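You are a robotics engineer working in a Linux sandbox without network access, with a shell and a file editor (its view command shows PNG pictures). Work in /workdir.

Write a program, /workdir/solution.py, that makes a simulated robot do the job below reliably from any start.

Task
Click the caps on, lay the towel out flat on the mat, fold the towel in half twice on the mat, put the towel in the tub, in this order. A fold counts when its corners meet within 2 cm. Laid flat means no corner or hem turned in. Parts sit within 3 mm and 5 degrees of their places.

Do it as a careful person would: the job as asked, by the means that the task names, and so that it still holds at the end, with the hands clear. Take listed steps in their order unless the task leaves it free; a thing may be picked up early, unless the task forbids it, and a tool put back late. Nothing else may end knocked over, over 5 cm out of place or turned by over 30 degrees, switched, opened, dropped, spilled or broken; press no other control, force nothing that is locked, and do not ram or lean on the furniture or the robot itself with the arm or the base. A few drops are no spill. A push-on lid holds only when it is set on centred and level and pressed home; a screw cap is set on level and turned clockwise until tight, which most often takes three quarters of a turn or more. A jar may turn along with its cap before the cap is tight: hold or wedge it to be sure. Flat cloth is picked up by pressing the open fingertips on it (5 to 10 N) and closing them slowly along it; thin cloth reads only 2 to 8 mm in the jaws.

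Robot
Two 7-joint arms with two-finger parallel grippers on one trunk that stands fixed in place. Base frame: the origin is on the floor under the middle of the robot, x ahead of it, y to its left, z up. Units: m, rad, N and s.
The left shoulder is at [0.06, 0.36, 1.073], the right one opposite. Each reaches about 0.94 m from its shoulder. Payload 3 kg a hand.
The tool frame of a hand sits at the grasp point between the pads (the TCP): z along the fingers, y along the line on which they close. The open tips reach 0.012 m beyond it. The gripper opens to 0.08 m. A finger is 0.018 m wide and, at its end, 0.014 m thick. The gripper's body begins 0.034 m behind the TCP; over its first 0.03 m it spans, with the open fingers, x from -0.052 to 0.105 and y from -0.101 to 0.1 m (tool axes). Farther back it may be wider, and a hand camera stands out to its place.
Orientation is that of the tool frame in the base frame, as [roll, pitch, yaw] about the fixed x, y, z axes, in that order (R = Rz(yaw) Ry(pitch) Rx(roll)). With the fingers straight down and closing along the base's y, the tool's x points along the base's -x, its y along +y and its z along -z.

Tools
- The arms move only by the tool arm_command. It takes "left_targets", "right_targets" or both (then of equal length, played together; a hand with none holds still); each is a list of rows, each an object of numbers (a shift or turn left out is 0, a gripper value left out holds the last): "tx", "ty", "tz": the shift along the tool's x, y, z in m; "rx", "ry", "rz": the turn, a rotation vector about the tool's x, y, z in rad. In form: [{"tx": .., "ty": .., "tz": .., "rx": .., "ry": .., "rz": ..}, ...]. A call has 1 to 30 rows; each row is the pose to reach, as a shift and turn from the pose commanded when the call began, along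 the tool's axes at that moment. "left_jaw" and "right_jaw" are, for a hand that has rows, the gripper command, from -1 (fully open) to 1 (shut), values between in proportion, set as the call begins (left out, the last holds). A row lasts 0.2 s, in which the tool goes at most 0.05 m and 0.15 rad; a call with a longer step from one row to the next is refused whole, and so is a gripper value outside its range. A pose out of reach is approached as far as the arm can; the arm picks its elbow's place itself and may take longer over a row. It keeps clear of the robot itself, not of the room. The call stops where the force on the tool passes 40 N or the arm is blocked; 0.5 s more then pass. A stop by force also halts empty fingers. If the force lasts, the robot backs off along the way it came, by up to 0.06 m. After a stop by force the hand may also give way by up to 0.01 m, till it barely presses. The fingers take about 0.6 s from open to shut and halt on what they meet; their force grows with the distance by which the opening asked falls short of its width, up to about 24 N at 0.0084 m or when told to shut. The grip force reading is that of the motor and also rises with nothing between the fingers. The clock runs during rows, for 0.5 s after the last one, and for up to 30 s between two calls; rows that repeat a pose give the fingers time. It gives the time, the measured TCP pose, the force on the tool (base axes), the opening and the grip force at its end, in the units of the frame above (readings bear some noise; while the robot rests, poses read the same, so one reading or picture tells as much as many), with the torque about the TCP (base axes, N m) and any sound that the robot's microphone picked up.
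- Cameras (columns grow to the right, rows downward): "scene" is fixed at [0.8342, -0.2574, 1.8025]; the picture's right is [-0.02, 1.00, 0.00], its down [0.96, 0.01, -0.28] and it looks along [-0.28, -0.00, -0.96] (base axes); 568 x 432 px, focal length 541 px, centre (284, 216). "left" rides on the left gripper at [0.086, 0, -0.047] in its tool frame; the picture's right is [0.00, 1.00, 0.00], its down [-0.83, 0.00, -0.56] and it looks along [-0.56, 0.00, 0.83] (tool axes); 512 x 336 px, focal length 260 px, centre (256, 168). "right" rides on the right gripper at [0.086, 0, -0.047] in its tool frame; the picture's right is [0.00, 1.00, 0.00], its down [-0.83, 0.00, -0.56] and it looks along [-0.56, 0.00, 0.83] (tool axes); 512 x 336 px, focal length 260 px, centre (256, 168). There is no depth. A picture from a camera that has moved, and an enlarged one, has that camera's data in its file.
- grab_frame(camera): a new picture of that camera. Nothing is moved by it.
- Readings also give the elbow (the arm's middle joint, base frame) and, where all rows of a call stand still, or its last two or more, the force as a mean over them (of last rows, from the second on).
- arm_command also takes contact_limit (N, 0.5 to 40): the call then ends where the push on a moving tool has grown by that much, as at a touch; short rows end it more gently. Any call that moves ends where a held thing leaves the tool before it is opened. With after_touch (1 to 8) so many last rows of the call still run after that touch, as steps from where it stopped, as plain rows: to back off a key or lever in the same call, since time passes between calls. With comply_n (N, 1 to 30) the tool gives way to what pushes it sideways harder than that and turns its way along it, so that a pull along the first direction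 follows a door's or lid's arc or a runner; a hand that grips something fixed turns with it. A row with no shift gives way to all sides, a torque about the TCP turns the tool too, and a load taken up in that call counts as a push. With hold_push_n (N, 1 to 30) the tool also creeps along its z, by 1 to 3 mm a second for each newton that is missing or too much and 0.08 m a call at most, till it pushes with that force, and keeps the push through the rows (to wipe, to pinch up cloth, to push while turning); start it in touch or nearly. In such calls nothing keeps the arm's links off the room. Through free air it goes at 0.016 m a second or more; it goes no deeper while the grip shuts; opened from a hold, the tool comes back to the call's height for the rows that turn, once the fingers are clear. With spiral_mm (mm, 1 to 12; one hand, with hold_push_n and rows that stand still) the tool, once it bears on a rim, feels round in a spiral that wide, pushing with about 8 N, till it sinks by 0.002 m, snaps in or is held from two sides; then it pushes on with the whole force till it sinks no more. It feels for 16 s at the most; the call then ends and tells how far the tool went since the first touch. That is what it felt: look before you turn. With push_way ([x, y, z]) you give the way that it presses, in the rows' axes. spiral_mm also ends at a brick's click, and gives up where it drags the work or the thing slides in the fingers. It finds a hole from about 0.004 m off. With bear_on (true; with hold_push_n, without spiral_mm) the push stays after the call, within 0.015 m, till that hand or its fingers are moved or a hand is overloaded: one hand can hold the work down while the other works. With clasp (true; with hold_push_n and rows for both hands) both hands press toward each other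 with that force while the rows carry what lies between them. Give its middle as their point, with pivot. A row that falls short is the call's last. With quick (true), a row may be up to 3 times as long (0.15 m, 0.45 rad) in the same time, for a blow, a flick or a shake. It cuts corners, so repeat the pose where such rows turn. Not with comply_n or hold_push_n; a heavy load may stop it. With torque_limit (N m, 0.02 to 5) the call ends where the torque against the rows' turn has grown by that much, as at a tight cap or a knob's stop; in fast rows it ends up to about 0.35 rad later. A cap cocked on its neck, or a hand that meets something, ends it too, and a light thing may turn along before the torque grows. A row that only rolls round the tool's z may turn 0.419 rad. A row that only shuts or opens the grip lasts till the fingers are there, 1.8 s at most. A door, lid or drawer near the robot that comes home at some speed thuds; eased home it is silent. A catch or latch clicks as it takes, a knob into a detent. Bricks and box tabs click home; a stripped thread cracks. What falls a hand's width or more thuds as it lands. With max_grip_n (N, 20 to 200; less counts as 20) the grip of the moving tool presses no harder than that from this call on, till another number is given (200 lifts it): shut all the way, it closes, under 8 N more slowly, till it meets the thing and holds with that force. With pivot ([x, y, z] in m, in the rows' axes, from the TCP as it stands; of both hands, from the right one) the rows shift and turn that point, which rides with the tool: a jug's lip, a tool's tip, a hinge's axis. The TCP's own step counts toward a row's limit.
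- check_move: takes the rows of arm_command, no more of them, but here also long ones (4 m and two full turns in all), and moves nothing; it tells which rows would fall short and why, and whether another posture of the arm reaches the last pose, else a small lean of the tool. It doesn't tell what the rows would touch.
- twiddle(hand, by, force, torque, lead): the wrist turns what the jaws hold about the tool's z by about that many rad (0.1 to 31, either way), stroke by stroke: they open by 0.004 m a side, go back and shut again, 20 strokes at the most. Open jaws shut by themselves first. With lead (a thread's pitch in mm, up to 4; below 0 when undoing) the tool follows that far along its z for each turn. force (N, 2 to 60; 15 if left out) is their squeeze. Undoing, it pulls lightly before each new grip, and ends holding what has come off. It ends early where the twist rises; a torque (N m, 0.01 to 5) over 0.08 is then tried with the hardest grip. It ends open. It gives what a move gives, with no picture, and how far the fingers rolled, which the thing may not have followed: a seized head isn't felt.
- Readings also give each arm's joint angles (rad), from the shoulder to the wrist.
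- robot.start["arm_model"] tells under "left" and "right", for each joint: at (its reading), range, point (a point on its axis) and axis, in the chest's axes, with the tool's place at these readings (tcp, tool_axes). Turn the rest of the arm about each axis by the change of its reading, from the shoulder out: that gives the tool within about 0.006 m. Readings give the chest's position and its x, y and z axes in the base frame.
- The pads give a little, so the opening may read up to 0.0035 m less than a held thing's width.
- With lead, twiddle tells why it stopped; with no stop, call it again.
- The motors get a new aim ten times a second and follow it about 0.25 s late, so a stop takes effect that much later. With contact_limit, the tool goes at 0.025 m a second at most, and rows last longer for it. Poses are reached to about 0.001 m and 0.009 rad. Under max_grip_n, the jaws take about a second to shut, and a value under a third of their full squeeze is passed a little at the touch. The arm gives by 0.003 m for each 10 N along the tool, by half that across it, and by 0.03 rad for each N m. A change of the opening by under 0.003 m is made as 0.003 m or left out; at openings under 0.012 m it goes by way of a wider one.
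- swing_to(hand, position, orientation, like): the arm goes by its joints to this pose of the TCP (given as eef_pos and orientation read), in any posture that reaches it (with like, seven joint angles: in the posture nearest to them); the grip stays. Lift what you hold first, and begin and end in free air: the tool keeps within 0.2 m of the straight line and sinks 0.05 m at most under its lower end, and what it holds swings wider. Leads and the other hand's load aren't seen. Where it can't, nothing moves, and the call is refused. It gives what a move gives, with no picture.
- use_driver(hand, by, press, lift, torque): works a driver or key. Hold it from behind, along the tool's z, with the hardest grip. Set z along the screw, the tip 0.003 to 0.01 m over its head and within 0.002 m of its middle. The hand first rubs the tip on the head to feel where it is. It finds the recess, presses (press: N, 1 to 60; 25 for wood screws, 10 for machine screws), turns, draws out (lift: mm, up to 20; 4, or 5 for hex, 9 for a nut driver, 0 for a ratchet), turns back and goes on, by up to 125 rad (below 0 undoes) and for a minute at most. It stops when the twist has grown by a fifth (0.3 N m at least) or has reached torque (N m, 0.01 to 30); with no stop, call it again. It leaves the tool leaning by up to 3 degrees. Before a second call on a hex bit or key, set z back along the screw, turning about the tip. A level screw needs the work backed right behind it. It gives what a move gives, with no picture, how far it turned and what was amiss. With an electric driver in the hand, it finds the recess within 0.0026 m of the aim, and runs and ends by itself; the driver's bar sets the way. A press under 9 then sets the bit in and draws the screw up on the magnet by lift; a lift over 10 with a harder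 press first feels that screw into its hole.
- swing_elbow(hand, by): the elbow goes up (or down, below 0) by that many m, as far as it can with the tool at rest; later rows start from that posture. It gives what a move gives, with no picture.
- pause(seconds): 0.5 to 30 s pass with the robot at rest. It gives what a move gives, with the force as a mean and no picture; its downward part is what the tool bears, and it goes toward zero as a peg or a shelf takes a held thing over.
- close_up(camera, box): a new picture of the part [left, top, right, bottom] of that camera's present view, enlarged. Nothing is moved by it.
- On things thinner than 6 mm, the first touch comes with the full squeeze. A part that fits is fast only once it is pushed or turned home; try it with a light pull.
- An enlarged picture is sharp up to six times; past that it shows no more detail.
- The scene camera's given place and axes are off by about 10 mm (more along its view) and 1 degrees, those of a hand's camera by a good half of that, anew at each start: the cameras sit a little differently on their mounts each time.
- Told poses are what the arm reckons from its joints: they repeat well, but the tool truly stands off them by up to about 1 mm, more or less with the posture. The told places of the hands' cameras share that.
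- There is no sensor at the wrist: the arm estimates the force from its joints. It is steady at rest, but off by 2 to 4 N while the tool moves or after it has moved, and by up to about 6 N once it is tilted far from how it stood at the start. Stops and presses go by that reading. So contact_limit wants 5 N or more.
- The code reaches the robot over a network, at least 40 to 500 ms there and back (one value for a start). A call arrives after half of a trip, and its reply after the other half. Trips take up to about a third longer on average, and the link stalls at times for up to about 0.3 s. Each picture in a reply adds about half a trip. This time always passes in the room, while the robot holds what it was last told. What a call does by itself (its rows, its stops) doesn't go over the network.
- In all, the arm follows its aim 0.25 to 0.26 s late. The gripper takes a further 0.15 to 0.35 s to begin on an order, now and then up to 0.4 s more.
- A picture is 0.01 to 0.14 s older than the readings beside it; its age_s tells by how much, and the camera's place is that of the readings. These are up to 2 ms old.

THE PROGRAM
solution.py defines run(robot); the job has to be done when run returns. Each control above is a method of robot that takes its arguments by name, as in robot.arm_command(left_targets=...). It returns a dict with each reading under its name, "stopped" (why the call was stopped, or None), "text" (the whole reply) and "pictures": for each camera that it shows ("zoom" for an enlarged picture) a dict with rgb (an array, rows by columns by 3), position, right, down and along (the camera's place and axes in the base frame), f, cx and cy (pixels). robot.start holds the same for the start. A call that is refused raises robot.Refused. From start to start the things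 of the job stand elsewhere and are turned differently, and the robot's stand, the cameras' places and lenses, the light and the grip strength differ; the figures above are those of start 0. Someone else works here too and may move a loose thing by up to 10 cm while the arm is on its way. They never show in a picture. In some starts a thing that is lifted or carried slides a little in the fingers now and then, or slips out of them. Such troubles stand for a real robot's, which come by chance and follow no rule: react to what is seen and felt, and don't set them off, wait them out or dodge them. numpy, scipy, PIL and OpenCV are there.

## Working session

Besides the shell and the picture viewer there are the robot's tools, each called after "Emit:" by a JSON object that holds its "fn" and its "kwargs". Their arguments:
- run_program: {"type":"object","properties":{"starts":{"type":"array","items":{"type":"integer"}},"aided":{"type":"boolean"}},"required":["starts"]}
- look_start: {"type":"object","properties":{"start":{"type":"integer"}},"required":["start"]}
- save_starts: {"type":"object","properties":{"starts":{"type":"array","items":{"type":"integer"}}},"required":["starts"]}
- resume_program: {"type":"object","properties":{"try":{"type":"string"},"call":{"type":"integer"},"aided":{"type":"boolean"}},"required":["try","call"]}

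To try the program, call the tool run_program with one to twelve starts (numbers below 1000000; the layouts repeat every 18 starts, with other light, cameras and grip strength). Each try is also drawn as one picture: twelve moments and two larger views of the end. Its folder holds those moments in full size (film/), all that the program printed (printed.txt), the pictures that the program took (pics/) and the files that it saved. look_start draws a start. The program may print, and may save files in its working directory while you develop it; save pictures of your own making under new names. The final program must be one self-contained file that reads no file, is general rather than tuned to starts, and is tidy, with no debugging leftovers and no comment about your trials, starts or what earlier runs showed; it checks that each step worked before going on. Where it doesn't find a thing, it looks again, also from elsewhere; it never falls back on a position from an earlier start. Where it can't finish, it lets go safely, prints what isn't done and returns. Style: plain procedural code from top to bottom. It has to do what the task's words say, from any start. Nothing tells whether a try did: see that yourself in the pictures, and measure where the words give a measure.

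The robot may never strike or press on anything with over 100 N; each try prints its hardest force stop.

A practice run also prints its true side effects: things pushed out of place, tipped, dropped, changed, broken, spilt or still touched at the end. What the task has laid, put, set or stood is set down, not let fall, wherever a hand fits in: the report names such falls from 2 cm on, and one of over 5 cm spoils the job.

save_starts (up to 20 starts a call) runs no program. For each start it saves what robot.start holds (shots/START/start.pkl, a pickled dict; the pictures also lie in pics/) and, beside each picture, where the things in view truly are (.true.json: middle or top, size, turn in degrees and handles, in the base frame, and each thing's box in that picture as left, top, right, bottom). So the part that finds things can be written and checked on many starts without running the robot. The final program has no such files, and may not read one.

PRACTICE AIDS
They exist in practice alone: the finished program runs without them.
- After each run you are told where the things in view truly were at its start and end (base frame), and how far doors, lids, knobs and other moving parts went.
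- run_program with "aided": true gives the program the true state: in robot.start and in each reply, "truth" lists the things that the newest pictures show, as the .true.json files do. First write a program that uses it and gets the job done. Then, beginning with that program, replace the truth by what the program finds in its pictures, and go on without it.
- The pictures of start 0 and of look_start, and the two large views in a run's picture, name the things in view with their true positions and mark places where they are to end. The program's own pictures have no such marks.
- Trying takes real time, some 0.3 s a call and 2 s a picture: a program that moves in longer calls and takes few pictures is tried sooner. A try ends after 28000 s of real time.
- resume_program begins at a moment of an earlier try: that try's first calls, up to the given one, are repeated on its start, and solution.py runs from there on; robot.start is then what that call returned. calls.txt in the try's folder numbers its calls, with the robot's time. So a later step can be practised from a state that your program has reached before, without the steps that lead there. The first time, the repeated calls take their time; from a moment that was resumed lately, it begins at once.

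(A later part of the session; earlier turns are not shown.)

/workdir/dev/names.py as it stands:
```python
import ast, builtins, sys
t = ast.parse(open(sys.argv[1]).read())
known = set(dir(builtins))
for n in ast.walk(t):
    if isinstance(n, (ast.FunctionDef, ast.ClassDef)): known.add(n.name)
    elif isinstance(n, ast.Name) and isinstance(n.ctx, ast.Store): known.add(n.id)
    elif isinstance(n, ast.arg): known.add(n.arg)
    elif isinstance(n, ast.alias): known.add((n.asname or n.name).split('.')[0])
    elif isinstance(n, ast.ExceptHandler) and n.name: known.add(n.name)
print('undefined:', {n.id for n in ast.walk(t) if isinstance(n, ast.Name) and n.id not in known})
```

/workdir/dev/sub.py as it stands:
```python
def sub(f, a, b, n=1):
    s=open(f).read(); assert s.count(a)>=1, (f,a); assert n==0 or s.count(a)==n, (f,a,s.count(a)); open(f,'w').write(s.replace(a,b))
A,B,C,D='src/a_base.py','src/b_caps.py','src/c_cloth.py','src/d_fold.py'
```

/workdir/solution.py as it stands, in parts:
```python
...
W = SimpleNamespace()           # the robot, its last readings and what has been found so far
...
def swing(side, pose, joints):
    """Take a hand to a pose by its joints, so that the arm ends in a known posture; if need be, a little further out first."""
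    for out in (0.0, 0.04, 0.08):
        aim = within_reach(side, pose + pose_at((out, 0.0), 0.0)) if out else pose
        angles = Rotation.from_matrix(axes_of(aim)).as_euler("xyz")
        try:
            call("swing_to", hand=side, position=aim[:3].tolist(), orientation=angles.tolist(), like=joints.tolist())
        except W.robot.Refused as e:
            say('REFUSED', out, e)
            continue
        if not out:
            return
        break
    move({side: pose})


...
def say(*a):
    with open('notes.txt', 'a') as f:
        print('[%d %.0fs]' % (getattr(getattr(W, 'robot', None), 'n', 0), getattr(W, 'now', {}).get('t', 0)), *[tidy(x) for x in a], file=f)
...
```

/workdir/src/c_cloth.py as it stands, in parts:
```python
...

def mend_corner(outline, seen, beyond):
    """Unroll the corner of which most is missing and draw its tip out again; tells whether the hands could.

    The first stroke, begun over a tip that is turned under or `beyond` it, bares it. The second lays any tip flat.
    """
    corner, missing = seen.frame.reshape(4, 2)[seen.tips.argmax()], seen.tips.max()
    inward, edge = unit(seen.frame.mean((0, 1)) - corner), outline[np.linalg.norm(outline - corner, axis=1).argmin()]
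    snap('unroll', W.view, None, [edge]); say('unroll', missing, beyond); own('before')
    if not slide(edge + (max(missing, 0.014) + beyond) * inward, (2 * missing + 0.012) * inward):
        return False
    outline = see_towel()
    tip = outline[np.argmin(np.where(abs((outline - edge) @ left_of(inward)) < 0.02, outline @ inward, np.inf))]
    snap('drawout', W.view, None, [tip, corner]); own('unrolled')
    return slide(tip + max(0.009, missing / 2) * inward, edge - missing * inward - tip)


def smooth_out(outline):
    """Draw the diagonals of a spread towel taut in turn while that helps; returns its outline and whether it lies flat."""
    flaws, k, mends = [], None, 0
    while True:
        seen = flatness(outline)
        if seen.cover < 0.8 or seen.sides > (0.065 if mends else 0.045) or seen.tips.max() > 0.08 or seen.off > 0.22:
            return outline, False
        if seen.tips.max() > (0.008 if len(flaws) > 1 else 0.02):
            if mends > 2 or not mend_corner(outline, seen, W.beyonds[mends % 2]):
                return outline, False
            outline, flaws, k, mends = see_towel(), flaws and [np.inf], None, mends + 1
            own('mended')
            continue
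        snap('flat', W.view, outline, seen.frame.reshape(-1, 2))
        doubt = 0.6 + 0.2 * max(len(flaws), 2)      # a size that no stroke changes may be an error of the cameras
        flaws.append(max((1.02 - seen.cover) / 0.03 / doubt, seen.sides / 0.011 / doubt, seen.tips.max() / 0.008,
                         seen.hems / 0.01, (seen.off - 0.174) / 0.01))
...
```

```bash
cd /workdir && cat src/d_fold.py; cat dev/mk.sh; cat dev/dev.py; cat dev/w5.py
```

```text
# ---------------------------------------------------------------- folding

LEAN = 0.34                     # hands that work close together lean toward each other by this much
DRAG = 0.175                    # how far the hands go to draw the doubled towel out on the mat


def see_folded():
    """The outline of the folded towel, seen from straight above."""
    park("left")
    poses = np.array([looking("right", W.towel - [0.03, 0.0], yaw, 0.32, 0.05) for yaw in (np.pi, 0.0)])
    travel("right", poses[np.argmax(room("right", poses, 0.08) > 0.02)], 0.08)
    outline, whole = towel_in([towel_view("right")])
    return outline if whole else see_towel()


def size_of(outline):
    """The short and the long side of the smallest oblong round an outline, and the part of it that is filled."""
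    short, long = sorted(cv2.minAreaRect(np.float32(outline))[1])
    return short, long, cover_of(outline) * TOWEL_SIDE ** 2 / (short * long)


def draw_back(height):
    """Lift both hands straight up, and then further up and apart, and open them."""
    here = {side: pose_of(side) for side in SIDES}
    move({side: [raised(pose, height), within_reach(side, pose + pose_at(0.04 * unit(pose[:2] - here[OTHER[side]][:2]), height + 0.04))]
          for side, pose in here.items()}, step=0.02)
    set_jaws(SIDES, 0.05, 1)


def lay_doubled(ways, hung=4, gap=0.03):
    """Hang the towel by its crease (with the first poses), lay it down and open the fingers; tells whether that worked."""
    if not carry({side: way[1:hung] for side, way in ways.items()}, step=0.025, rest=2):
        return False
    meet('hung')
    if not carry({side: way[hung:] for side, way in ways.items()}, step=0.02):
        return False
    meet('laid')
    set_jaws(SIDES, gap, max_grip_n=200)
    return True


def first_fold_ways(grips, last):
    """From grips on both side hems up till the halves hang together (at the fourth pose), and down away from the robot."""
    left, right = (grips[side].pose[:2] for side in SIDES)
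    middle, half, angle = (left + right) / 2, np.linalg.norm(left - right) / 2, wrap(heading(left - right) - np.pi / 2)
    first = last - [DRAG, 0.0]
    steps = [(middle, TOUCH + 0.06, 0), (middle, TOUCH + 0.13, 0), (first, TOUCH + 0.165, 1)]
    steps += [(xy, z, 1) for xy, z, _ in laying(first, last, 0.145)]
    return {side: [grip.pose] + [holding_pose(side, xy - INWARD[side] * half * toward(np.pi / 2 + angle * (1 - part)),
                                              z + grip.pose[2] - TOUCH, grip.pose[3] - part * angle, (1 - part) * grip.pose[4:])
                                 for xy, z, part in steps]
            for side, grip in grips.items()}


def strip_x():
    """Where both hands have room to work on the middle of the doubled towel."""
    return max(W.mat[0] - 0.08, 0.46)


def strip_places():
    """Places where the hands can end the first fold with the towel clear of the manifold and within the left hand's reach."""
    middle, yaw, boxes = W.things["manifold"]
    turn = Rotation.from_rotvec([0, 0, yaw]).as_matrix()
    for spare, x, y in itertools.product((0.004, -0.02), strip_x() + np.array([0.06, 0.08, 0.1]),
                                         np.clip(W.mat[1] + [0.0, 0.016, 0.028], -0.33, W.mat[1] + 0.028)):
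        edge = np.linspace([x - DRAG, y - 0.146, TABLE], [x + 0.02, y - 0.146, TABLE], 20) - [*middle, 0]
        if box_gap(edge @ turn, np.zeros(20), boxes) > spare:
            yield np.array([x, y])


def centre_on_hem(side, grip):
    """Shift a grip along its closing line, half way to the towel's middle as the camera of the hand above it sees that."""
    view, along, reach = look(side), left_of(toward(grip.pose[3])), np.arange(-0.17, 0.17, 0.0005)
    pixels = project(view, np.c_[grip.pose[:2] + np.outer(reach, along), np.full(len(reach), MAT_TOP + 0.001)])
    cloth = reach[cv2.remap(np.float32(red(view)), np.float32(pixels[None]), None, cv2.INTER_LINEAR)[0] > 0.5]
    say('chord', side[0], len(cloth) and ((cloth[-1] - cloth[0]) * 1000, (cloth[-1] + cloth[0]) * 500 * np.sign(along[0])))
    if len(cloth) and 0.28 < cloth[-1] - cloth[0] < 0.305:
        grip.pose[:2] += (cloth[0] + cloth[-1]) / 4 * along
    true_offset(side, grip)


def first_fold(ends):
    """Lift the towel by the middle of its side hems and lay it down doubled; tells whether the hands did so."""
    for inset in (0.02, 0.035, 0.05):
        options = {side: hem_grips(side, (near + far) / 2 + inset * INWARD[side] * left_of(along), along)
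                   for side, (near, far) in ends.items() for along in [unit(far - near)]}
        plan = plan_hands(options, strip_places(), first_fold_ways)
        say('fold plan', [len(o) for o in options.values()], plan and ([g.pose[3:] for g in plan[0].values()], plan[1]['right'], plan[2] - W.mat))
        if plan:
            break
    else:
        return False
    grips, tucks, last = plan
    go_above(grips, tucks, 0.12)
    for side, grip in grips.items():
        centre_on_hem(side, grip)
    if not pinch_ridges(grips):
        let_go(*SIDES)
        return False
    W.towel = last - [0.06, 0.0]
    if not lay_doubled(first_fold_ways(grips, last)):
        return False
    move({side: pose_of(side) + pose_at((0.035, 0.0), 0.0) for side in SIDES}, step=0.015)      # tips the crease over
    draw_back(0.04)
    return True


def abreast(steps):
    """Ways of the hands, leaning toward each other, for steps of middle, height, span and the left one's bearing."""
    return {side: np.array([within_reach(side, pose_at(xy, z + 0.002, in_yaw_range(side, xy, heading(inward)), LEAN * inward))
                            for middle, z, span, angle in steps
                            for inward in [INWARD[side] * toward(angle)] for xy in [middle - inward * span / 2]])
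            for side in SIDES}


def roomiest(choices):
    """The first of several pairs of ways on which the arms have room, or else the roomiest, and the elbows' tucks for it."""
    tried = []
    for ways in choices:
        for tucks in ((-0.06, -0.06), (-0.1, 0.0), (0.0, 0.0), (0.0, -0.1)):
            tucks = dict(zip(SIDES, tucks))
            tried.append((way_room(ways, {side: posture(side, ways[side][0], tucks[side])[0][0] for side in SIDES}), ways, tucks))
            if tried[-1][0] > 0.002:
                say('room', len(tried), tried[-1][0])
                return ways, tucks
    say('NO ROOM', max(t[0] for t in tried))
    return max(tried, key=lambda choice: choice[0])[1:]


def second_fold_ways(near, far):
    """Ways from grips on the middle of the strip's hems and of its crease up (to the fourth pose), and down to the left."""
    span, angle = np.linalg.norm(near - far), heading(far - near) + np.pi
    middle = (near + far) / 2
    for x, back, end in itertools.product(strip_x() + np.array([0.0, -0.03, 0.03]), (0.125, 0.1, 0.075), (0.1, 0.078, 0.056)):
        first, last = np.array([x, middle[1] - back]), np.array([x, W.mat[1] + end])
        steps = [(middle, TOUCH + z, span, angle) for z in (0.0, 0.06, 0.13)] + [(first, TOUCH + 0.155, span, np.pi)]
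        yield abreast(steps + [(xy, z, span, np.pi) for xy, z, _ in laying(first, last, 0.133)])


def hems_in(view, xy, ahead):
    """Where the lower hem lies, along a line through a point, and how far it sticks out from under the upper one."""
    along, found = np.arange(-0.025, 0.04, 0.00025), []
    for aside in np.linspace(-0.028, 0.028, 9):
        pixels = project(view, np.c_[xy + aside * left_of(ahead) + np.outer(along, ahead), np.full(len(along), MAT_TOP + 0.002)])
        is_red, light = (cv2.remap(np.float32(image), np.float32(pixels[None]), None, cv2.INTER_LINEAR)[0]
                         for image in (red(view), channels(view)[1]))
        first = np.argmax(np.convolve(is_red, np.ones(8) / 8)[7:] > 0.9)
        dark = light[first:] < 0.7 * np.median(light[first:])
        bands = np.flatnonzero(dark[1:] & ~dark[:-1])
        found.append((along[first], 0.00025 * min([band for band in bands if band > 12], default=0)))
    lower, bare = np.transpose(found)
    return xy + np.median(lower) * ahead, np.percentile(bare, 25)


def bare_lower_hem(hem, ahead, overhang):
    """Push the middle of the upper hem back till the fingertips can bear on the lower one; returns where to pinch."""
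    pose = within_reach("left", pose_at(hem, TOUCH + 0.002, heading(ahead), LEAN * ahead))
    park("right")
    travel("left", pose, RIDGE, 0.85, -0.06, 0.035)
    for attempt in range(4):
        view = close_look("left", [[*(hem + (x, y)), MAT_TOP] for x in (-0.04, 0.04) for y in (-0.04, 0.04)], 2)
        lower, bare = hems_in(view, hem, ahead)
        hem_dump(view); say('hems', (lower - hem) @ ahead, bare, overhang); meet('hems')
        if bare > 0.0075 or attempt == 3:
            return lower + max(0.007, bare - 0.0035) * ahead
        push = pose_at((max(0.013 - bare, 0.008) + (0.0 if bare or attempt else overhang)) * ahead, 0.0)
        presses = pose + [pose_at(lower - hem + (bare + inset) * ahead, 0.0) for inset in (0.035, 0.027, 0.02, 0.014)]
        press = presses[np.argmax(np.r_[posture("left", presses[:-1] + push)[1] < 0.001, True])]
        move({"left": raised(press, 0.02)})
        bear_down({"left": press}, 0.0005)
        move({"left": pose_of("left") + push}, step=0.004)
        move({"left": [raised(pose_of("left"), 0.02), raised(pose, 0.035)]}, step=0.03)


def second_fold():
    """Pinch both layers of the strip across its middle and lay it down doubled again; tells whether the hands did so."""
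    outline = see_folded()
    short, long, filled = size_of(outline)
    snap('strip', W.view, outline); say('STRIP', short, long, filled); meet('FOLD1'); dump('strip', outline)
    if not (0.135 < short < 0.159 and 0.275 < long < 0.315 and filled > 0.92):
        return False
    ends = named(frame_of(outline))
    middle, ahead = np.mean([*ends.values()], (0, 1)), -left_of(unit(ends["left"].mean(0) - ends["right"].mean(0)))
    middle = middle - 0.005 * left_of(ahead)       # the half that comes to lie below falls short by about twice that
    across = (outline - middle)[abs((outline - middle) @ left_of(ahead)) < 0.04] @ ahead
    hem, crease = np.median(across[across < 0]), np.median(across[across > 0])
    near = bare_lower_hem(middle + hem * ahead, ahead, np.clip(2 * (crease - hem - 0.148), 0.0, 0.012))
    ways, tucks = roomiest(second_fold_ways(near, middle + (crease - 0.008) * ahead))
    grips = {side: SimpleNamespace(pose=way[0], gap=RIDGE) for side, way in ways.items()}
    go_above(grips, tucks)
    true_offset2(grips)
    if not pinch_ridges(grips, 0.002, "left"):
        let_go(*SIDES)
        return False
    W.towel = (ways["left"][-1, :2] + ways["right"][-1, :2]) / 2 - [0.0, 0.06]
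    if not lay_doubled(ways):
        return False
    say('release', *[pose_of(side)[:2] - W.mat for side in SIDES])
    draw_back(0.04)
    return True


# ---------------------------------------------------------------- into the tub

IN_TUB = TABLE + 0.008          # height of the folded towel in the tub
# How the hands bring the hanging towel over the tub's rim: how far beyond the tub's middle, and how high.
TUB_WAY = ((-0.045, 0.19), (-0.045, 0.148), (-0.085, 0.146), (-0.04, 0.127), (-0.005, 0.095), (0.03, 0.05), (0.05, 0.022),
           (0.06, 0.012))


def tub_ways(near, far):
    """Ways from grips on the last crease up above the tub (to the fourth pose), and over its rim down into it."""
    tub, yaw, _ = W.things["tub"]
    span, angle, onward = np.linalg.norm(near - far), heading(far - near) + np.pi, toward(yaw + np.pi / 2)
    steps = [((near + far) / 2, TOUCH + z, span, angle) for z in (0.0, 0.08, 0.19)]
    return abreast(steps + [(tub + y * onward, TOUCH + z, span, np.pi + yaw) for y, z in TUB_WAY])


def gather_crease(poses, tucks, outward):
    """Set one finger of each hand on the folded towel and draw its crease up against it with the other."""
    steps = [(gap, {side: pose + pose_at(0.375 * gap * outward, 0.001, 0.0, -0.1 * outward) for side, pose in poses.items()})
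             for gap in (0.038, 0.026, 0.014)]
    widest, first = steps[0]
    go_above({side: SimpleNamespace(pose=pose, gap=widest) for side, pose in first.items()}, tucks)
    bear_down(first, 0.0)
    for gap, step in steps[1:]:
        if move(step, gaps=dict.fromkeys(SIDES, gap), rest=1):
            move(step, gaps=dict.fromkeys(SIDES, gap), rest=1)
    set_jaws(SIDES, 0.0, max_grip_n=20)
    show('scooped', 'left'); show('scooped', 'right'); meet('scooped')
    return 0.0028 < opening("left") < 0.009 and 0.0028 < opening("right") < 0.015


def put_in_tub(outline):
    """Take the folded towel by both ends of its last crease and lay it into the tub; tells whether the hands did so."""
    for inset in (0.008, 0.005, 0.007, 0.004):
        near, far = named(frame_of(outline))["left"]
        ahead = unit(far - near)
        outward = left_of(ahead)
        near, far = near - 0.024 * outward, far - 0.024 * outward
        see_tub()
        ways, tucks = roomiest(tub_ways(near + inset * ahead, far - other * ahead) for other in (0.011, 0.007))
        if gather_crease({side: way[0] for side, way in ways.items()}, tucks, outward):
            if not lay_doubled(ways, 6, 0.02):
                return False
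            W.towel = W.things["tub"][0]
            draw_back(0.07)
            return True
        set_jaws(SIDES, 0.03)
        draw_back(0.04)
        outline = see_folded()
        snap('regrip', W.view, outline); meet('REGRIP')
    return False


def lies_in_tub():
    """Look into the tub from straight above; tells whether the towel lies in there, still folded."""
    park("right")
    see_tub()
    tub, yaw, _ = W.things["tub"]
    poses = np.array([looking("left", tub, turn, 0.34, 0.0) for turn in (-np.pi, -np.pi / 2, 0.0)])
    travel("left", poses[np.argmax(room("left", poses, 0.08) > 0.02)], 0.08)
    W.view = look("left")
    outline, _ = towel_in([bench_map(W.view, red(W.view), IN_TUB)])
    if outline is None:
        return False
    short, long, filled = size_of(outline)
    inside = abs((outline - tub) @ np.array([toward(yaw), toward(yaw + np.pi / 2)]).T).max() < 0.105
    snap('tub', W.view, outline); say('TUB', short, long, filled, inside); meet('TUB'); dump('TUB', outline)
    return inside and short > 0.125 and long < 0.175 and filled > 0.86


# ---------------------------------------------------------------- the job

PATIENCE = 1500                 # seconds for the towel
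ONE_ROUND = 300                 # and for one more round of spreading and folding it


def fold_and_stow(ends):
    """Fold the flat towel twice and put it in the tub; tells whether all of that turned out well."""
    W.done = 2
    if not (first_fold(ends) and second_fold()):
        return False
    outline = see_folded()
    short, long, filled = size_of(outline)
    snap('packet', W.view, outline); say('PACKET', short, long, filled); meet('FOLD2'); dump('FOLD2', outline); keep()
    spare = 0.01 * (W.now["t"] > W.deadline - ONE_ROUND)
    if not (short > 0.135 - spare and long < 0.156 + spare and filled > 0.925 - 4 * spare):
        return False
    W.done = 3
    return put_in_tub(outline) and lies_in_tub()


def do_the_towel():
    """Spread the towel, fold it and put it away; where that turns out badly, shake it out and begin again."""
    see_tub()
    W.towel = W.head = W.mat + [0.12, 0.33]
    last = None
    while not fold_and_stow(spread_towel(last)):
        say('FAILED')
        if W.now["t"] > W.deadline - ONE_ROUND / 2:
            raise Unfinished("the towel did not come to lie neatly")
        W.done, last = 1, "one"
        shake_out()


def clear_hands():
    """Put down what the hands still hold and take them out of the way."""
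    full = [side for side in SIDES if 0.0011 < opening(side) < 0.023]
    if W.mat is not None:
        if full:
            put_down(full)
        park("right", "left")


def run(robot):
    steps = ("click the caps on", "lay the towel out flat", "fold it twice", "put it in the tub")
    begin(robot)
    try:
        find_mat()
        cap_the_ports()
        W.done, W.deadline = 1, W.now["t"] + PATIENCE
        do_the_towel()
        W.done = len(steps)
    except (Unfinished, robot.Refused) as trouble:
        print(f"Stopped: {trouble}.")
    try:
        clear_hands()
    except robot.Refused as refusal:
        print(f"The hands could not be taken away: {refusal}.")
    print("The job is done." if W.done == len(steps) else f"Not done: {', '.join(steps[W.done:])}.")
#!/bin/bash
cd /workdir; rm -rf dev/lock*; cat src/[a-y]_*.py dev/dev.py "$@" > solution.py; python3 -m py_compile solution.py; date
python3 dev/names.py solution.py

# ---------------------------------------------------------------- development only
import time, json, pickle, os
np.set_printoptions(precision=4, suppress=True, linewidth=200)
class Log:
    def __init__(self, robot):
        self.r = robot; self.start = robot.start; self.Refused = robot.Refused; self.n = 0
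        self.put('start', {}, robot.start)
    def put(self, name, kw, r):
        with open('log.jsonl', 'a') as f:
            f.write(json.dumps({'n': self.n, 'call': name, 'kw': kw, 'r': {k: v for k, v in r.items() if k not in ('pictures', 'text')}}, default=lambda o: np.asarray(o).tolist()) + '\n')
        if name == 'swing_to' and abs(np.array(r[kw['hand'] + '_joint angles']) - kw['like']).max() > 0.1: say('POSTURE', np.round(kw['like'], 2), np.round(r[kw['hand'] + '_joint angles'], 2))
        odd = [f'{k}: {v}' for k, v in r.items() if 'reach' in k or 'short' in k]
        if name != 'check_move' and ((r.get('stopped') and 'contact_limit' not in kw) or odd): say('ODD', (r.get('stopped') or '')[11:75], str(odd)[:90] if odd else '')
    def __getattr__(self, name):
        def f(**kw):
            r = getattr(self.r, name)(**kw); self.n += 1; self.put(name, kw, r)
            if r.get('t', 0) > getattr(W, 'cap', 1e9): raise Unfinished('cap')
            return r
        return f
def tidy(x):
    if isinstance(x, SimpleNamespace): return '<' + ' '.join(f'{k}={tidy(v)}' for k, v in vars(x).items()) + '>'
    if isinstance(x, (tuple, list)): return '(' + ','.join(str(tidy(v)) for v in x) + ')'
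    if isinstance(x, (bool, np.bool_)): return 'TF'[not x]
    if isinstance(x, (float, np.floating)): return '%.4g' % x
    if isinstance(x, np.ndarray): return np.round(x, 3)
    return x
def guarded(job):
    import traceback
    try: job()
    except Unfinished as e: say('UNFINISHED', e)
    except Exception: say('CRASH', traceback.format_exc()[-900:])
    keep()
def say(*a):
    with open('notes.txt', 'a') as f:
        print('[%d %.0fs]' % (getattr(getattr(W, 'robot', None), 'n', 0), getattr(W, 'now', {}).get('t', 0)), *[tidy(x) for x in a], file=f)
def thing(name):
    return [t for t in W.now.get('truth', []) if t['name'] == name]
def show(tag, side):
    say(tag, side[0], 'z%.1f' % ((pose_of(side)[2] - 0.752) * 1000), 'F%.1f' % W.now[side + '_contact_force'][2], 'gap%.1f' % (1000 * opening(side)), 'STOP' if W.now.get('stopped') else '')
def own(tag=''):
    t = thing('towel')
    say('true', tag, ' '.join('(%d,%d,%d)' % tuple(c) for c in np.round((np.array(t[0]['own_corners']) - [*W.mat, TABLE]) * 1000)) + ' open %s' % t[0]['lies_open'] if t else None)
def start_key(st): return '%.1f %.3f %.3f %.3f' % (st['pictures']['scene']['f'], *st['pictures']['scene']['position'])
def number():
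    return json.load(open('/workdir/cache/keys.json'))[start_key(W.robot.start)]
def which(): return number() % 18
def keep():
    pickle.dump({k: v for k, v in vars(W).items() if k not in ('robot', 'now', 'view')}, open('state.pkl', 'wb'))
def quick_begin(robot):
    begin(Log(robot))
    f = f'/workdir/cache/{number()}.pkl'
    if os.path.exists(f): vars(W).update(pickle.load(open(f, 'rb')))
    else:
        find_mat(); keep(); say('calibrated'); pickle.dump({k: getattr(W, k) for k in ('mat', 'error', 'cast')}, open(f, 'wb'))
def last():
    return {k: v for k, v in W.last.items() if k != 'pictures'}
NPIC = [0]
def snap(tag, view, outline=None, marks=()):
    "top view with marks; x runs up, y runs left as the robot sees it"
    im = from_above(view, view.rgb, W.mat + [-0.3, -0.3], (0.56, 0.86), MAT_TOP + 0.002, CELL).copy()
    px = lambda p: tuple(int(v) for v in ((np.asarray(p)[:2] - W.mat + 0.3) / CELL)[::-1])
    if outline is not None:
        for p in outline[::4]: cv2.circle(im, px(p), 0, (255, 255, 255), -1)
    for p in marks: cv2.circle(im, px(p), 4, (255, 255, 0), 1)
    im = im[::-1, ::-1].copy()
    t = thing('towel')
    for k, c in enumerate(t[0]['own_corners'] if t else []):
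        q = np.array(px(c)); q = (im.shape[1] - 1 - int(q[0]), im.shape[0] - 1 - int(q[1]))
        cv2.circle(im, q, 2, (0, 255, 255), -1); cv2.putText(im, '%d:%d' % (k, round((c[2] - MAT_TOP) * 1000)), (q[0] + 4, q[1] - 4), 0, 0.45, (0, 255, 255), 1)
    NPIC[0] += 1
    cv2.imwrite('s%02d_%s.jpg' % (NPIC[0], tag), im[..., ::-1])
def brief(corners):
    return ' '.join('(%d,%d:%d)' % (*((c.xy - W.mat) * 1000), c.square * 100) for c in corners)
def resume_begin(robot, run):
    s = int(run.split('start')[1])
    log = Log(robot); now = dict(robot.start)
    first = json.loads(open(f'/workdir/runs/{run}/log.jsonl').readline())['r']
    log.start = pickle.load(open(f'/workdir/shots/{s}/start.pkl', 'rb'))
    begin(log); W.now.update({k: v for k, v in now.items()})
    vars(W).update(pickle.load(open(f'/workdir/runs/{run}/state.pkl', 'rb')))
def peek(tag, side, xy, half=0.05, z=0.745):
    "enlarged picture round a point"
    v = close_look(side, [[xy[0] + a, xy[1] + b, z] for a in (-half, half) for b in (-half, half)], 2)
    NPIC[0] += 1
    cv2.imwrite('s%02d_%s.jpg' % (NPIC[0], tag), v.rgb[..., ::-1])
    return v
def true_corners():
    return np.array(thing('towel')[0]['own_corners'])
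def variant():
    for k in range(20):
        try: os.mkdir(f'/workdir/dev/lock{k}'); return k
        except FileExistsError: pass
def replay(run, numbers):
    L = [json.loads(l) for l in open(f'/workdir/runs/{run}/log.jsonl')]
    for n in numbers:
        if L[n]['call'] not in ('grab_frame', 'close_up'): call(L[n]['call'], **L[n]['kw'])
def true_things():
    T = [t for c in ('scene', 'left', 'right') for t in json.load(open(f'/workdir/shots/{which()}/pics/000_{c}.true.json'))['things']]
    m = [t for t in T if t['name'] == 'glue manifold'][0]
    W.things['manifold'] = (np.array(m['centre'][:2]), np.radians(m['yaw']), MANIFOLD)
    W.things['tub'] = (W.mat + [-0.1, 0.325], 0.0, TUB)
def tcorner(k):
    C = true_corners()[:, :2]
    return C[k], unit(C[k - 2] - C[k])
def tstate(tag, k):
    if not thing('towel'): return say(tag, 'unseen')
    C = true_corners()
    say(tag, 'k%d' % k, 'sides %d %d diag %d z %d' % tuple(1000 * v for v in (*(np.linalg.norm(C[k, :2] - C[(k + j) % 4, :2]) for j in (1, 3, 2)), C[k, 2] - MAT_TOP)), ((C[k, :2] - W.mat) * 1000).round())
def run(robot):
    begin(Log(robot)); W.cap = 900
    def job():
        find_mat(); keep(); say('calibrated')
        cap_the_ports(); say('CAPS', W.snaps)
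        W.done, W.deadline = 1, W.now["t"] + PATIENCE
        do_the_towel(); say('DONE'); clear_hands(); meet('END')
    guarded(job)
```

```bash
cd /workdir && cp src/c_cloth.py dev/c_cloth_v16.py && cp src/d_fold.py dev/d_fold_v12.py && cat > /tmp/e1.py <<'EOF'
exec(open('dev/sub.py').read())
sub(C, '''def mend_corner(outline, seen, beyond):
    """Unroll the corner of which most is missing and draw its tip out again; tells whether the hands could.

    The first stroke, begun over a tip that is turned under or `beyond` it, bares it. The second lays any tip flat.
    """''', '''def mend_corner(outline, seen):
    """Unroll the corner of which most is missing and draw its tip out again; tells whether the hands could.

    The first stroke, begun just beyond a tip that is turned under, bares it. The second lays any tip flat.
    """''')
sub(C, "say('unroll', missing, beyond)", "say('unroll', missing)")
sub(C, "(max(missing, 0.014) + beyond) * inward", "(max(missing, 0.014) + 0.012) * inward")
sub(C, "mend_corner(outline, seen, W.beyonds[mends % 2])", "mend_corner(outline, seen)")
sub(D, '''TUB_WAY = ((-0.045, 0.19), (-0.045, 0.148), (-0.085, 0.146), (-0.04, 0.127), (-0.005, 0.095), (0.03, 0.05), (0.05, 0.022),
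           (0.06, 0.012))''', '''TUB_WAY = ((-0.135, 0.19), (-0.135, 0.16), (-0.125, 0.15), (-0.07, 0.135), (-0.03, 0.11), (0.0, 0.07), (0.025, 0.035),
           (0.06, 0.012))''')
sub(D, '''up above the tub (to the fourth pose), and over its rim down into it."""''', '''up till the towel hangs before the tub (at the sixth pose), and over its rim into it."""''')
sub(D, "if bare > 0.0075 or attempt == 3:", "if bare > 0.0088 or attempt == 3:")
sub(D, "max(0.013 - bare, 0.008)", "max(0.014 - bare, 0.007)")
sub(A, '''        except W.robot.Refused as e:
            say('REFUSED', out, e)
''', '''        except W.robot.Refused:
            say('REFUSED', out)
''')
EOF
python3 /tmp/e1.py
cat > dev/final.py <<'EOF'
"Build the final program: the sources without their development statements."
import ast, glob, sys
DEV = {'say', 'show', 'meet', 'snap', 'dump', 'hem_dump', 'keep', 'own', 'true_offset', 'true_offset2', 'peek'}
text = ''.join(open(f).read() for f in sorted(glob.glob('/workdir/src/[a-y]_*.py')))
def is_dev(s):
    if isinstance(s, ast.Expr) and isinstance(s.value, ast.Call) and getattr(s.value.func, 'id', None) in DEV: return True
    return isinstance(s, (ast.If, ast.For)) and not s.orelse and all(map(is_dev, s.body))
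drop, stay = set(), set()
def walk(node):
    for s in ast.iter_child_nodes(node):
        if isinstance(s, ast.stmt) and is_dev(s): drop.update(range(s.lineno, s.end_lineno + 1))
        else:
            if isinstance(s, ast.stmt): stay.add(s.lineno)
            walk(s)
walk(ast.parse(text))
assert not drop & stay, [text.splitlines()[i - 1] for i in drop & stay]
out = ''.join(l for i, l in enumerate(text.splitlines(True), 1) if i not in drop)
compile(out, 'solution.py', 'exec')
open(sys.argv[1] if len(sys.argv) > 1 else '/workdir/solution.py', 'w').write(out)
print(len(out.splitlines()), 'lines; longest', max(map(len, out.splitlines())))
EOF
python3 dev/final.py && python3 dev/names.py solution.py; grep -n "say\|W\.view\|snap(" solution.py; awk 'length > 125 {print FILENAME": "FNR": "length}' solution.py | wc -l; cat dev/zm.py; cat dev/dry2.py | head -80
```

```text
1856 lines; longest 156
undefined: set()
900:    W.view, known = look(side), W.things["manifold"]
901:    if side == "right" and W.view.eye[2] > TABLE + 0.25:
902:        find_ports(W.view)
905:    return bench_map(W.view, red(W.view))
935:            W.wrinkles = wrinkles_in(W.view, maps)
1791:    W.view = look("left")
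1792:    outline, _ = towel_in([bench_map(W.view, red(W.view), IN_TUB)])
18
def meet(tag):
    if not thing('towel'): return say(tag, 'unseen')
    C = true_corners()
    say(tag, 'MAX%d' % max(1000 * np.linalg.norm(a - b) for a, b in itertools.combinations(C, 2)), ' '.join('%d,%d,%d' % tuple(c) for c in np.round((C - [*W.mat, TABLE]) * 1000)))
def hem_dump(v):
    NPIC[0] += 1; cv2.imwrite('s%02d_hem.jpg' % NPIC[0], v.rgb[..., ::-1]); pickle.dump(v, open('hem%d.pkl' % NPIC[0], 'wb'))
def dump(tag, outline):
    pickle.dump((outline, true_corners() if thing('towel') else None, W.view), open('%s%d.pkl' % (tag, NPIC[0]), 'wb'))
def shot(tag, cams=('left', 'right')):
    NPIC[0] += 1
    cv2.imwrite('s%02d_%s.jpg' % (NPIC[0], tag), np.hstack([look(c).rgb[..., ::-1] for c in cams]))
def true_offset(side, grip):
    if not thing('towel'): return
    C = true_corners()[:, :2]; C = C[np.argsort(C[:, 1] * INWARD[side])[:2]]; C = C[np.argsort(C[:, 0])]
    say('offset', side[0], '%.1f' % (1000 * (grip.pose[:2] - C.mean(0)) @ unit(C[1] - C[0])), 'len %.1f' % (1000 * np.linalg.norm(C[1] - C[0])))
def true_offset2(grips):
    if not thing('towel'): return
    C = true_corners()[:, :2]; C = C[np.argsort(C[:, 1])]; a, b = C[:2].mean(0), C[2:].mean(0)
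    say('offset2', *['%.1f' % (1000 * (g.pose[:2] - (a + b) / 2) @ unit(b - a)) for g in grips.values()])
import os, sys, shutil, time
sys.path.insert(0, '/workdir/dev'); from fake import *
shutil.rmtree('/tmp/dry', ignore_errors=True); os.makedirs('/tmp/dry'); os.chdir('/tmp/dry')
exec(open('/workdir/solution.py').read())
s = int(sys.argv[1]); R = Fake(globals(), s); quick_begin(R); true_things(); W.towel = W.head = W.mat.copy(); W.deadline = 1e9; W.order = 1; W.beyonds = (0.012, -0.004)
see_tub()
R.poly = box(-0.16, 0.133, -0.147, 0.147); ends = named(frame_of(see_towel()))
spoil(ends, 'under', 0.03, 'left', 0); spoil(ends, 'top', 0.03, 'left', 1)
R.poly = np.array([[-0.16, -0.147], [0.09, -0.147], [0.133, -0.104], [0.133, 0.147], [-0.16, 0.147]]); print(smooth_out(see_towel())[1])
R.poly = box(-0.15, 0.0, -0.035, 0.115); W.towel = W.mat + [-0.07, 0.04]; print(put_in_tub(see_folded()))
print(open('notes.txt').read()[-3500:])
```

```bash
cd /workdir && nproc && cat dev/w6.py dev/w4.py dev/brief.py && ls runs | tail -13 && grep -h "FOLD2\|scooped\|hung\|laid\|TUB\|END" runs/091_*/notes.txt | cut -c1-150 | head -120
```

```text
2
PATHS = {
 'A': ((-0.06,0.19),(-0.06,0.16),(-0.085,0.15),(-0.085,0.14),(-0.03,0.105),(0.01,0.06),(0.04,0.02),(0.058,0.012)),
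 'B': ((-0.135,0.19),(-0.135,0.16),(-0.125,0.15),(-0.07,0.135),(-0.03,0.11),(0.0,0.07),(0.025,0.035),(0.06,0.012)),
 'C': ((-0.135,0.19),(-0.135,0.16),(-0.125,0.15),(-0.075,0.12),(-0.035,0.08),(0.0,0.04),(0.03,0.02),(0.06,0.012)),
 'D': ((-0.135,0.19),(-0.135,0.175),(-0.125,0.168),(-0.06,0.155),(-0.02,0.12),(0.01,0.07),(0.035,0.03),(0.06,0.012)),
 'E': ((-0.06,0.19),(-0.06,0.16),(-0.092,0.15),(-0.092,0.132),(-0.045,0.10),(0.0,0.06),(0.04,0.02),(0.064,0.012)),
}
_lay, _ways = lay_doubled, tub_ways
def tub_ways(near, far):
    W.ends = near, far
    return _ways(near, far)
def lay_doubled(ways, hung=4, gap=0.03):
    global TUB_WAY
    if hung == 4: return _lay(ways, hung, gap)
    order = list('ABCDE'); k = W.order % 5; order = order[k:] + order[:k]
    for i, name in enumerate(order + ['B']):
        TUB_WAY = PATHS[name]; ways = _ways(*W.ends)
        if i == 0: ok = carry({s: w[1:6] for s, w in ways.items()}, step=0.025, rest=2)
        else: ok = carry({s: np.vstack([w[-1] + [0, -0.04, 0.1, 0, 0, 0], w[-1] + [0, -0.07, 0.185, 0, 0, 0], w[3:6]]) for s, w in ways.items()}, step=0.025, rest=2)
        if not ok: return False
        meet('hung' + name)
        if not carry({s: w[6:] for s, w in ways.items()}, step=0.02): return False
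        meet('laid' + name)
    set_jaws(SIDES, gap, max_grip_n=200)
    return True
def spoil(ends, kind, size, side, far):
    corner = ends[side][far]; inward = unit(np.mean([*ends.values()], (0, 1)) - corner)
    park(OTHER[side])
    if kind == 'under':
        grip = hem_grips(side, corner + size * inward, inward)[0]
        if not pinch(side, grip): return say('no spoil')
        p = grip.pose
        move({side: [raised(p, size + 0.005), p + pose_at(0.01 * inward, size - 0.005), p + pose_at(-0.005 * inward, 0.005)]}, step=0.008)
        let_go(side)
    else:
        grip = grips_at(side, SimpleNamespace(xy=corner, inward=inward, angle=1.57, square=1.0))[0]
        if not pinch(side, grip): return say('no spoil')
        p = grip.pose
        move({side: [p + pose_at(0.7 * size * inward, size), p + pose_at(2 * size * inward, 0.006)]}, step=0.008)
        let_go(side)
    slide(corner + (size + 0.008) * inward, -0.003 * inward)
    own('spoilt')
SPOIL = {0: ('under', 0.03, 'left', 0), 1: ('under', 0.04, 'right', 1), 5: ('top', 0.022, 'left', 1), 11: ('under', 0.024, 'right', 1),
         14: ('under', 0.03, 'left', 1), 8: ('under', 0.024, 'left', 0)}
def job():
    see_tub(); W.towel = W.head = W.mat + [0.12, 0.33]
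    ends = spread_towel(None)
    if which() in SPOIL:
        spoil(ends, *SPOIL[which()]); ends = spread_towel('hem')
    say('DONE' if fold_and_stow(ends) else 'FAILED'); clear_hands(); meet('END')
def run(robot):
    quick_begin(robot); true_things(); W.deadline = 1e9; W.cap = 680
    W.order = [0, 1, 5, 11, 14, 8, 2, 4, 6, 17, 9, 15].index(which())
    W.beyonds = (0.012, -0.004) if W.order % 2 else (-0.004, 0.012)
    guarded(job)
def job():
    do_the_towel(); say('DONE'); clear_hands(); meet('END')
def shake_out():
    raise Unfinished('no second round')
def run(robot):
    global TUB_WAY
    quick_begin(robot); true_things(); W.deadline = 1e9; W.cap = 540
    if which() in (1, 5, 6, 11, 7):
        TUB_WAY = ((-0.045,0.19),(-0.045,0.148),(-0.085,0.144),(-0.03,0.128),(0.005,0.10),(0.04,0.055),(0.06,0.022),(0.064,0.012)); say('path C')
    guarded(job)
import sys, re
for run in sys.argv[1:]:
    out = []
    for l in open(run + '/notes.txt'):
        n, rest = re.match(r'\[(\d+) \d+s\] (.*)', l).groups() if l.startswith('[') else ('', l.strip())
        w = rest.split()
        if not w: continue
        if w[0] == 'did': out.append(f'{w[1]}@{n}')
        elif w[0] == 'unroll': out.append('U%d' % (1000 * float(w[1])))
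        elif w[0] == 'SEEN' and float(w[1]) > 0.6: out.append('c%s/t%d' % (w[1].lstrip('0')[:4], max(map(float, re.findall(r'\[([^\]]*)\]', rest)[1].split()))))
        elif w[0] == 'true' and w[1] == 'FLAT': out.append(f'FLAT@{n}z' + ','.join(re.findall(r',(-?\d+)\)', rest)))
        elif w[0] == 'offset': out.append('o' + w[2])
        elif w[0] == 'hems' and w[1][0] != 'M': out.append('b%d' % (1000 * float(w[2])))
        elif w[0] in ('ridge',): out.append('%s%s' % (w[2], w[5][3:]))
        elif w[0] in ('scooped', 'again') and w[1] in 'lr': out.append('%s%s%s' % (w[0][0].upper(), w[1], w[4][3:]))
        elif w[0] in ('STRIP', 'PACKET') or (w[0] == 'TUB' and w[1][0] != 'M'): out.append('%s(%d,%d,%.2f)' % (w[0][0], 1000 * float(w[1]), 1000 * float(w[2]), float(w[3])))
        elif w[0] in ('FOLD2', 'TUB', 'REGRIP'): out.append(w[0] + w[1][3:])
        elif w[0] in ('FAILED', 'DONE', 'CRASH', 'CARRY', 'REFUSED'): out.append(w[0] + '@' + n)
        elif w[0] == 'NO' and w[1] == 'STROKE': out.append('NOSTROKE')
        elif w[0] == 'UNFINISHED' and w[1] == 'cap': out.append('cap')
    print(run[5:], ' '.join(out))
090_start9
091_start0
091_start1
091_start11
091_start14
091_start15
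091_start17
091_start2
091_start4
091_start5
091_start6
091_start8
091_start9
[226 399s] hung MAX293 -193,-148,29 -180,-145,31 -188,145,31 -192,140,38
[227 402s] laid MAX295 -154,-149,5 -151,-149,2 -151,146,2 -149,141,4
[266 466s] hung MAX21 -143,-140,26 -145,-128,23 -138,-124,21 -132,-123,32
[267 470s] laid MAX48 -151,-29,8 -156,-27,2 -142,-22,2 -134,14,15
[282 494s] FOLD2 MAX47 -151,-28,7 -156,-26,2 -143,-21,2 -133,14,15
[293 517s] scooped l z5.5 F3.8 gap5.1 
[293 517s] scooped r z7.2 F5.5 gap4.8 
[293 517s] scooped MAX45 -151,-26,9 -155,-25,2 -143,-21,2 -133,13,15
[294 522s] hungA MAX19 -148,234,22 -155,237,19 -163,244,16 -161,246,31
[295 525s] laidA MAX21 -150,246,9 -152,247,5 -159,251,5 -161,264,5
[296 529s] hungB MAX29 -141,194,25 -156,202,19 -165,210,18 -162,212,26
[297 532s] laidB MAX18 -144,253,11 -150,249,8 -160,250,8 -161,257,5
[298 536s] hungC MAX30 -143,191,24 -157,198,19 -168,207,18 -165,209,24
[299 539s] laidC MAX21 -149,251,12 -152,249,8 -165,252,9 -167,260,5
[300 544s] hungD MAX26 -146,184,43 -158,188,38 -171,191,37 -168,195,44
[301 547s] laidD MAX23 -146,252,14 -152,250,9 -166,252,9 -167,259,5
[302 551s] hungE MAX28 -140,232,23 -152,233,18 -168,233,17 -165,237,23
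[303 554s] laidE MAX33 -137,256,10 -146,253,6 -168,260,7 -166,271,5
[304 558s] hungB MAX32 -140,192,25 -153,202,19 -170,201,18 -164,206,25
[305 561s] laidB MAX27 -141,253,10 -149,251,8 -166,252,8 -167,260,5
[316 580s] TUB 0.1518 0.1646 0.9013 T
[316 580s] TUB MAX28 -141,253,10 -149,251,8 -166,252,8 -168,260,5
[317 583s] END MAX28 -141,253,10 -149,251,8 -166,252,8 -168,260,5
[244 405s] hung MAX296 -198,-148,30 -187,-144,31 -186,146,31 -188,148,31
[245 409s] laid MAX297 -152,-148,6 -149,-146,2 -151,149,2 -153,149,3
[284 468s] hung MAX26 -137,-149,23 -138,-142,22 -142,-124,19 -139,-123,24
[285 471s] laid MAX13 -151,-30,10 -154,-30,3 -150,-26,3 -148,-19,2
[300 494s] FOLD2 MAX13 -150,-30,10 -153,-30,4 -150,-25,4 -149,-19,2
[312 518s] scooped l z5.7 F1.1 gap9.5 
[312 518s] scooped r z6.7 F1.8 gap9.5 
[312 518s] scooped MAX11 -155,-23,10 -152,-30,4 -148,-28,3 -149,-19,2
[338 564s] scooped l z5.2 F7.0 gap4.0 
[338 564s] scooped r z5.4 F5.6 gap4.0 
[338 564s] scooped MAX15 -156,-19,10 -150,-31,3 -147,-28,3 -149,-19,2
[339 568s] hungB MAX24 -170,170,39 -168,176,23 -171,181,19 -167,182,18
[340 573s] laidB MAX18 -168,267,14 -163,250,8 -167,250,7 -167,252,5
[341 575s] hungC MAX18 -165,297,9 -161,279,8 -165,280,7 -164,281,5
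[342 579s] laidC MAX15 -168,266,9 -161,252,6 -168,260,7 -167,262,5
[343 580s] hungD MAX17 -165,293,9 -160,276,7 -166,284,7 -165,285,5
[344 585s] laidD MAX8 -167,282,9 -165,280,8 -168,278,6 -166,286,5
[345 587s] hungE MAX9 -166,283,9 -164,282,8 -167,279,6 -166,288,5
[346 591s] laidE MAX54 -167,273,16 -157,263,5 -171,305,5 -167,317,5
[347 593s] hungA MAX67 -163,291,7 -155,274,5 -163,331,5 -160,341,5
[348 598s] laidA MAX19 -164,263,20 -153,252,8 -162,249,7 -156,253,5
[349 599s] hungB MAX17 -160,290,11 -151,275,8 -160,276,7 -153,279,5
[350 604s] laidB MAX64 -165,263,15 -155,252,5 -171,304,5 -168,315,5
[361 625s] TUB 0.147 0.155 0.9271 T
[361 625s] TUB MAX65 -165,264,14 -155,252,5 -170,305,5 -167,316,5
[362 627s] END MAX65 -165,264,14 -155,252,5 -170,305,5 -167,316,5
[234 402s] hung MAX295 -195,-146,30 -192,-141,34 -196,147,32 -197,149,30
[235 405s] laid MAX298 -153,-148,6 -148,-142,4 -150,148,3 -152,150,4
[271 458s] hung MAX29 -145,-152,24 -138,-149,24 -153,-124,19 -148,-125,25
[272 462s] laid MAX18 -150,-33,13 -147,-31,10 -154,-27,3 -153,-19,2
[287 486s] FOLD2 MAX18 -149,-33,13 -147,-31,10 -154,-27,3 -153,-19,2
[298 509s] scooped l z6.6 F8.9 gap7.0 
[298 509s] scooped r z5.5 F3.0 gap8.4 
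[298 509s] scooped MAX13 -158,-22,10 -148,-29,9 -155,-25,3 -153,-19,2
[299 512s] hungD MAX45 -164,169,58 -158,187,37 -170,207,34 -168,208,37
[300 516s] laidD MAX18 -175,269,17 -166,253,18 -179,255,6 -177,260,5
[301 520s] hungE MAX27 -166,234,44 -155,230,20 -172,243,19 -169,244,21
[302 523s] laidE MAX21 -174,269,16 -160,255,17 -175,257,6 -173,267,5
[303 526s] hungA MAX28 -167,233,42 -148,230,21 -171,245,17 -166,246,19
[304 529s] laidA MAX27 -177,268,18 -163,246,14 -180,260,6 -175,269,5
[305 533s] hungB MAX51 -162,170,42 -157,192,20 -172,215,19 -165,214,19
[306 536s] laidB MAX19 -173,268,15 -162,252,18 -176,253,6 -173,257,5
[307 540s] hungC MAX46 -166,171,44 -161,189,21 -173,210,19 -170,210,21
[308 544s] laidC MAX17 -170,265,15 -161,251,17 -173,252,6 -172,256,5
[309 548s] hungB MAX41 -166,177,42 -160,192,20 -173,209,17 -170,210,20
[310 551s] laidB MAX20 -171,268,15 -161,251,17 -173,250,6 -173,256,5
[321 573s] TUB 0.1484 0.1538 0.9595 T
[321 573s] TUB MAX19 -171,267,16 -161,251,17 -173,250,6 -173,256,5
[322 575s] END MAX19 -171,267,16 -161,251,17 -173,250,6 -173,256,5
[207 430s] hung MAX292 -207,-146,34 -187,-148,34 -175,144,32 -198,144,30
[208 434s] laid MAX298 -151,-150,6 -149,-150,2 -153,148,2 -155,146,2
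[247 506s] hung MAX27 -134,-153,25 -147,-137,18 -141,-135,19 -138,-126,25
[248 510s] laid MAX16 -148,-33,10 -158,-34,7 -148,-31,4 -150,-21,2
[263 539s] FOLD2 MAX16 -150,-34,10 -158,-34,7 -148,-32,4 -150,-21,2
[275 566s] scooped l z5.9 F3.0 gap5.4 
[275 566s] scooped r z6.8 F4.4 gap3.7 
[275 566s] scooped MAX18 -144,-37,10 -153,-39,6 -148,-33,4 -150,-21,3
[276 572s] hungE MAX28 -141,230,22 -157,233,17 -169,229,17 -168,235,23
[277 575s] laidE MAX25 -154,252,21 -155,250,9 -169,253,12 -171,265,7
[278 579s] hungA MAX30 -140,229,22 -149,231,18 -170,229,16 -169,234,23
[279 582s] laidA MAX29 -153,245,20 -152,245,8 -171,247,10 -172,262,6
[280 587s] hungB MAX43 -140,177,25 -151,194,18 -171,193,17 -170,209,24
[281 590s] laidB MAX28 -150,248,20 -151,246,9 -172,248,12 -173,259,7
[282 594s] hungC MAX42 -142,180,25 -152,195,18 -171,194,17 -172,210,24
[283 598s] laidC MAX28 -150,249,20 -155,245,9 -171,248,12 -174,258,7
[284 602s] hungD MAX38 -142,173,44 -154,183,37 -171,180,38 -174,195,43
[285 606s] laidD MAX30 -149,249,21 -155,246,9 -173,249,12 -175,258,7
[286 610s] hungB MAX43 -142,176,24 -155,192,18 -173,192,18 -174,205,23
[287 614s] laidB MAX28 -151,249,19 -156,246,10 -172,247,12 -175,258,7
[298 635s] TUB 0.1523 0.1645 0.9044 T
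[298 635s] TUB MAX27 -152,248,19 -156,246,10 -172,248,12 -175,258,7
[299 638s] END MAX27 -152,248,19 -156,246,10 -172,248,12 -175,258,7
[127 262s] hung MAX293 -199,-149,32 -183,-149,33 -189,144,32 -195,143,33
[128 266s] laid MAX297 -152,-147,5 -149,-148,2 -152,146,2 -152,149,4
[164 332s] hung MAX31 -138,-153,25 -143,-123,21 -139,-123,20 -136,-122,25
[165 336s] laid MAX14 -148,-32,9 -155,-34,2 -145,-30,3 -146,-23,2
[180 363s] FOLD2 MAX14 -148,-33,8 -155,-34,2 -145,-30,4 -146,-23,2
[191 389s] scooped l z5.8 F5.0 gap9.0 
[191 389s] scooped r z6.4 F7.3 gap5.8 
[191 389s] scooped MAX13 -150,-29,9 -153,-34,2 -145,-29,3 -146,-23,2
[217 443s] scooped l z4.9 F2.2 gap4.0 
[217 443s] scooped r z8.1 F8.0 gap5.0 
[217 443s] scooped MAX15 -156,-25,9 -153,-37,2 -145,-31,3 -146,-23,2
[218 448s] hungE MAX23 -158,232,41 -158,237,21 -163,238,19 -160,241,21
[219 451s] laidE MAX23 -156,266,9 -146,252,5 -157,258,5 -157,273,5
[220 455s] hungA MAX23 -158,233,41 -157,237,20 -166,238,19 -158,241,21
[221 458s] laidA MAX15 -151,260,10 -149,245,6 -156,250,6 -152,260,5
[222 463s] hungB MAX35 -157,175,41 -159,200,22 -167,202,20 -159,204,21
[223 466s] laidB MAX16 -150,264,10 -147,248,7 -153,250,7 -150,253,5
[224 470s] hungC MAX34 -159,177,41 -161,201,22 -169,203,22 -164,205,22
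[225 474s] laidC MAX17 -153,263,10 -148,247,7 -152,249,7 -152,251,5
[226 478s] hungD MAX25 -160,175,60 -163,186,41 -169,188,40 -167,190,42
[227 481s] laidD MAX16 -150,264,10 -147,248,7 -153,249,6 -154,253,5
[228 486s] hungB MAX32 -159,176,41 -161,199,22 -169,200,21 -167,202,23
[229 489s] laidB MAX16 -151,262,11 -146,247,7 -152,249,7 -153,252,5
[240 510s] TUB 0.1501 0.1528 0.9568 T
[240 510s] TUB MAX15 -152,261,10 -147,247,7 -154,249,6 -155,252,5
```

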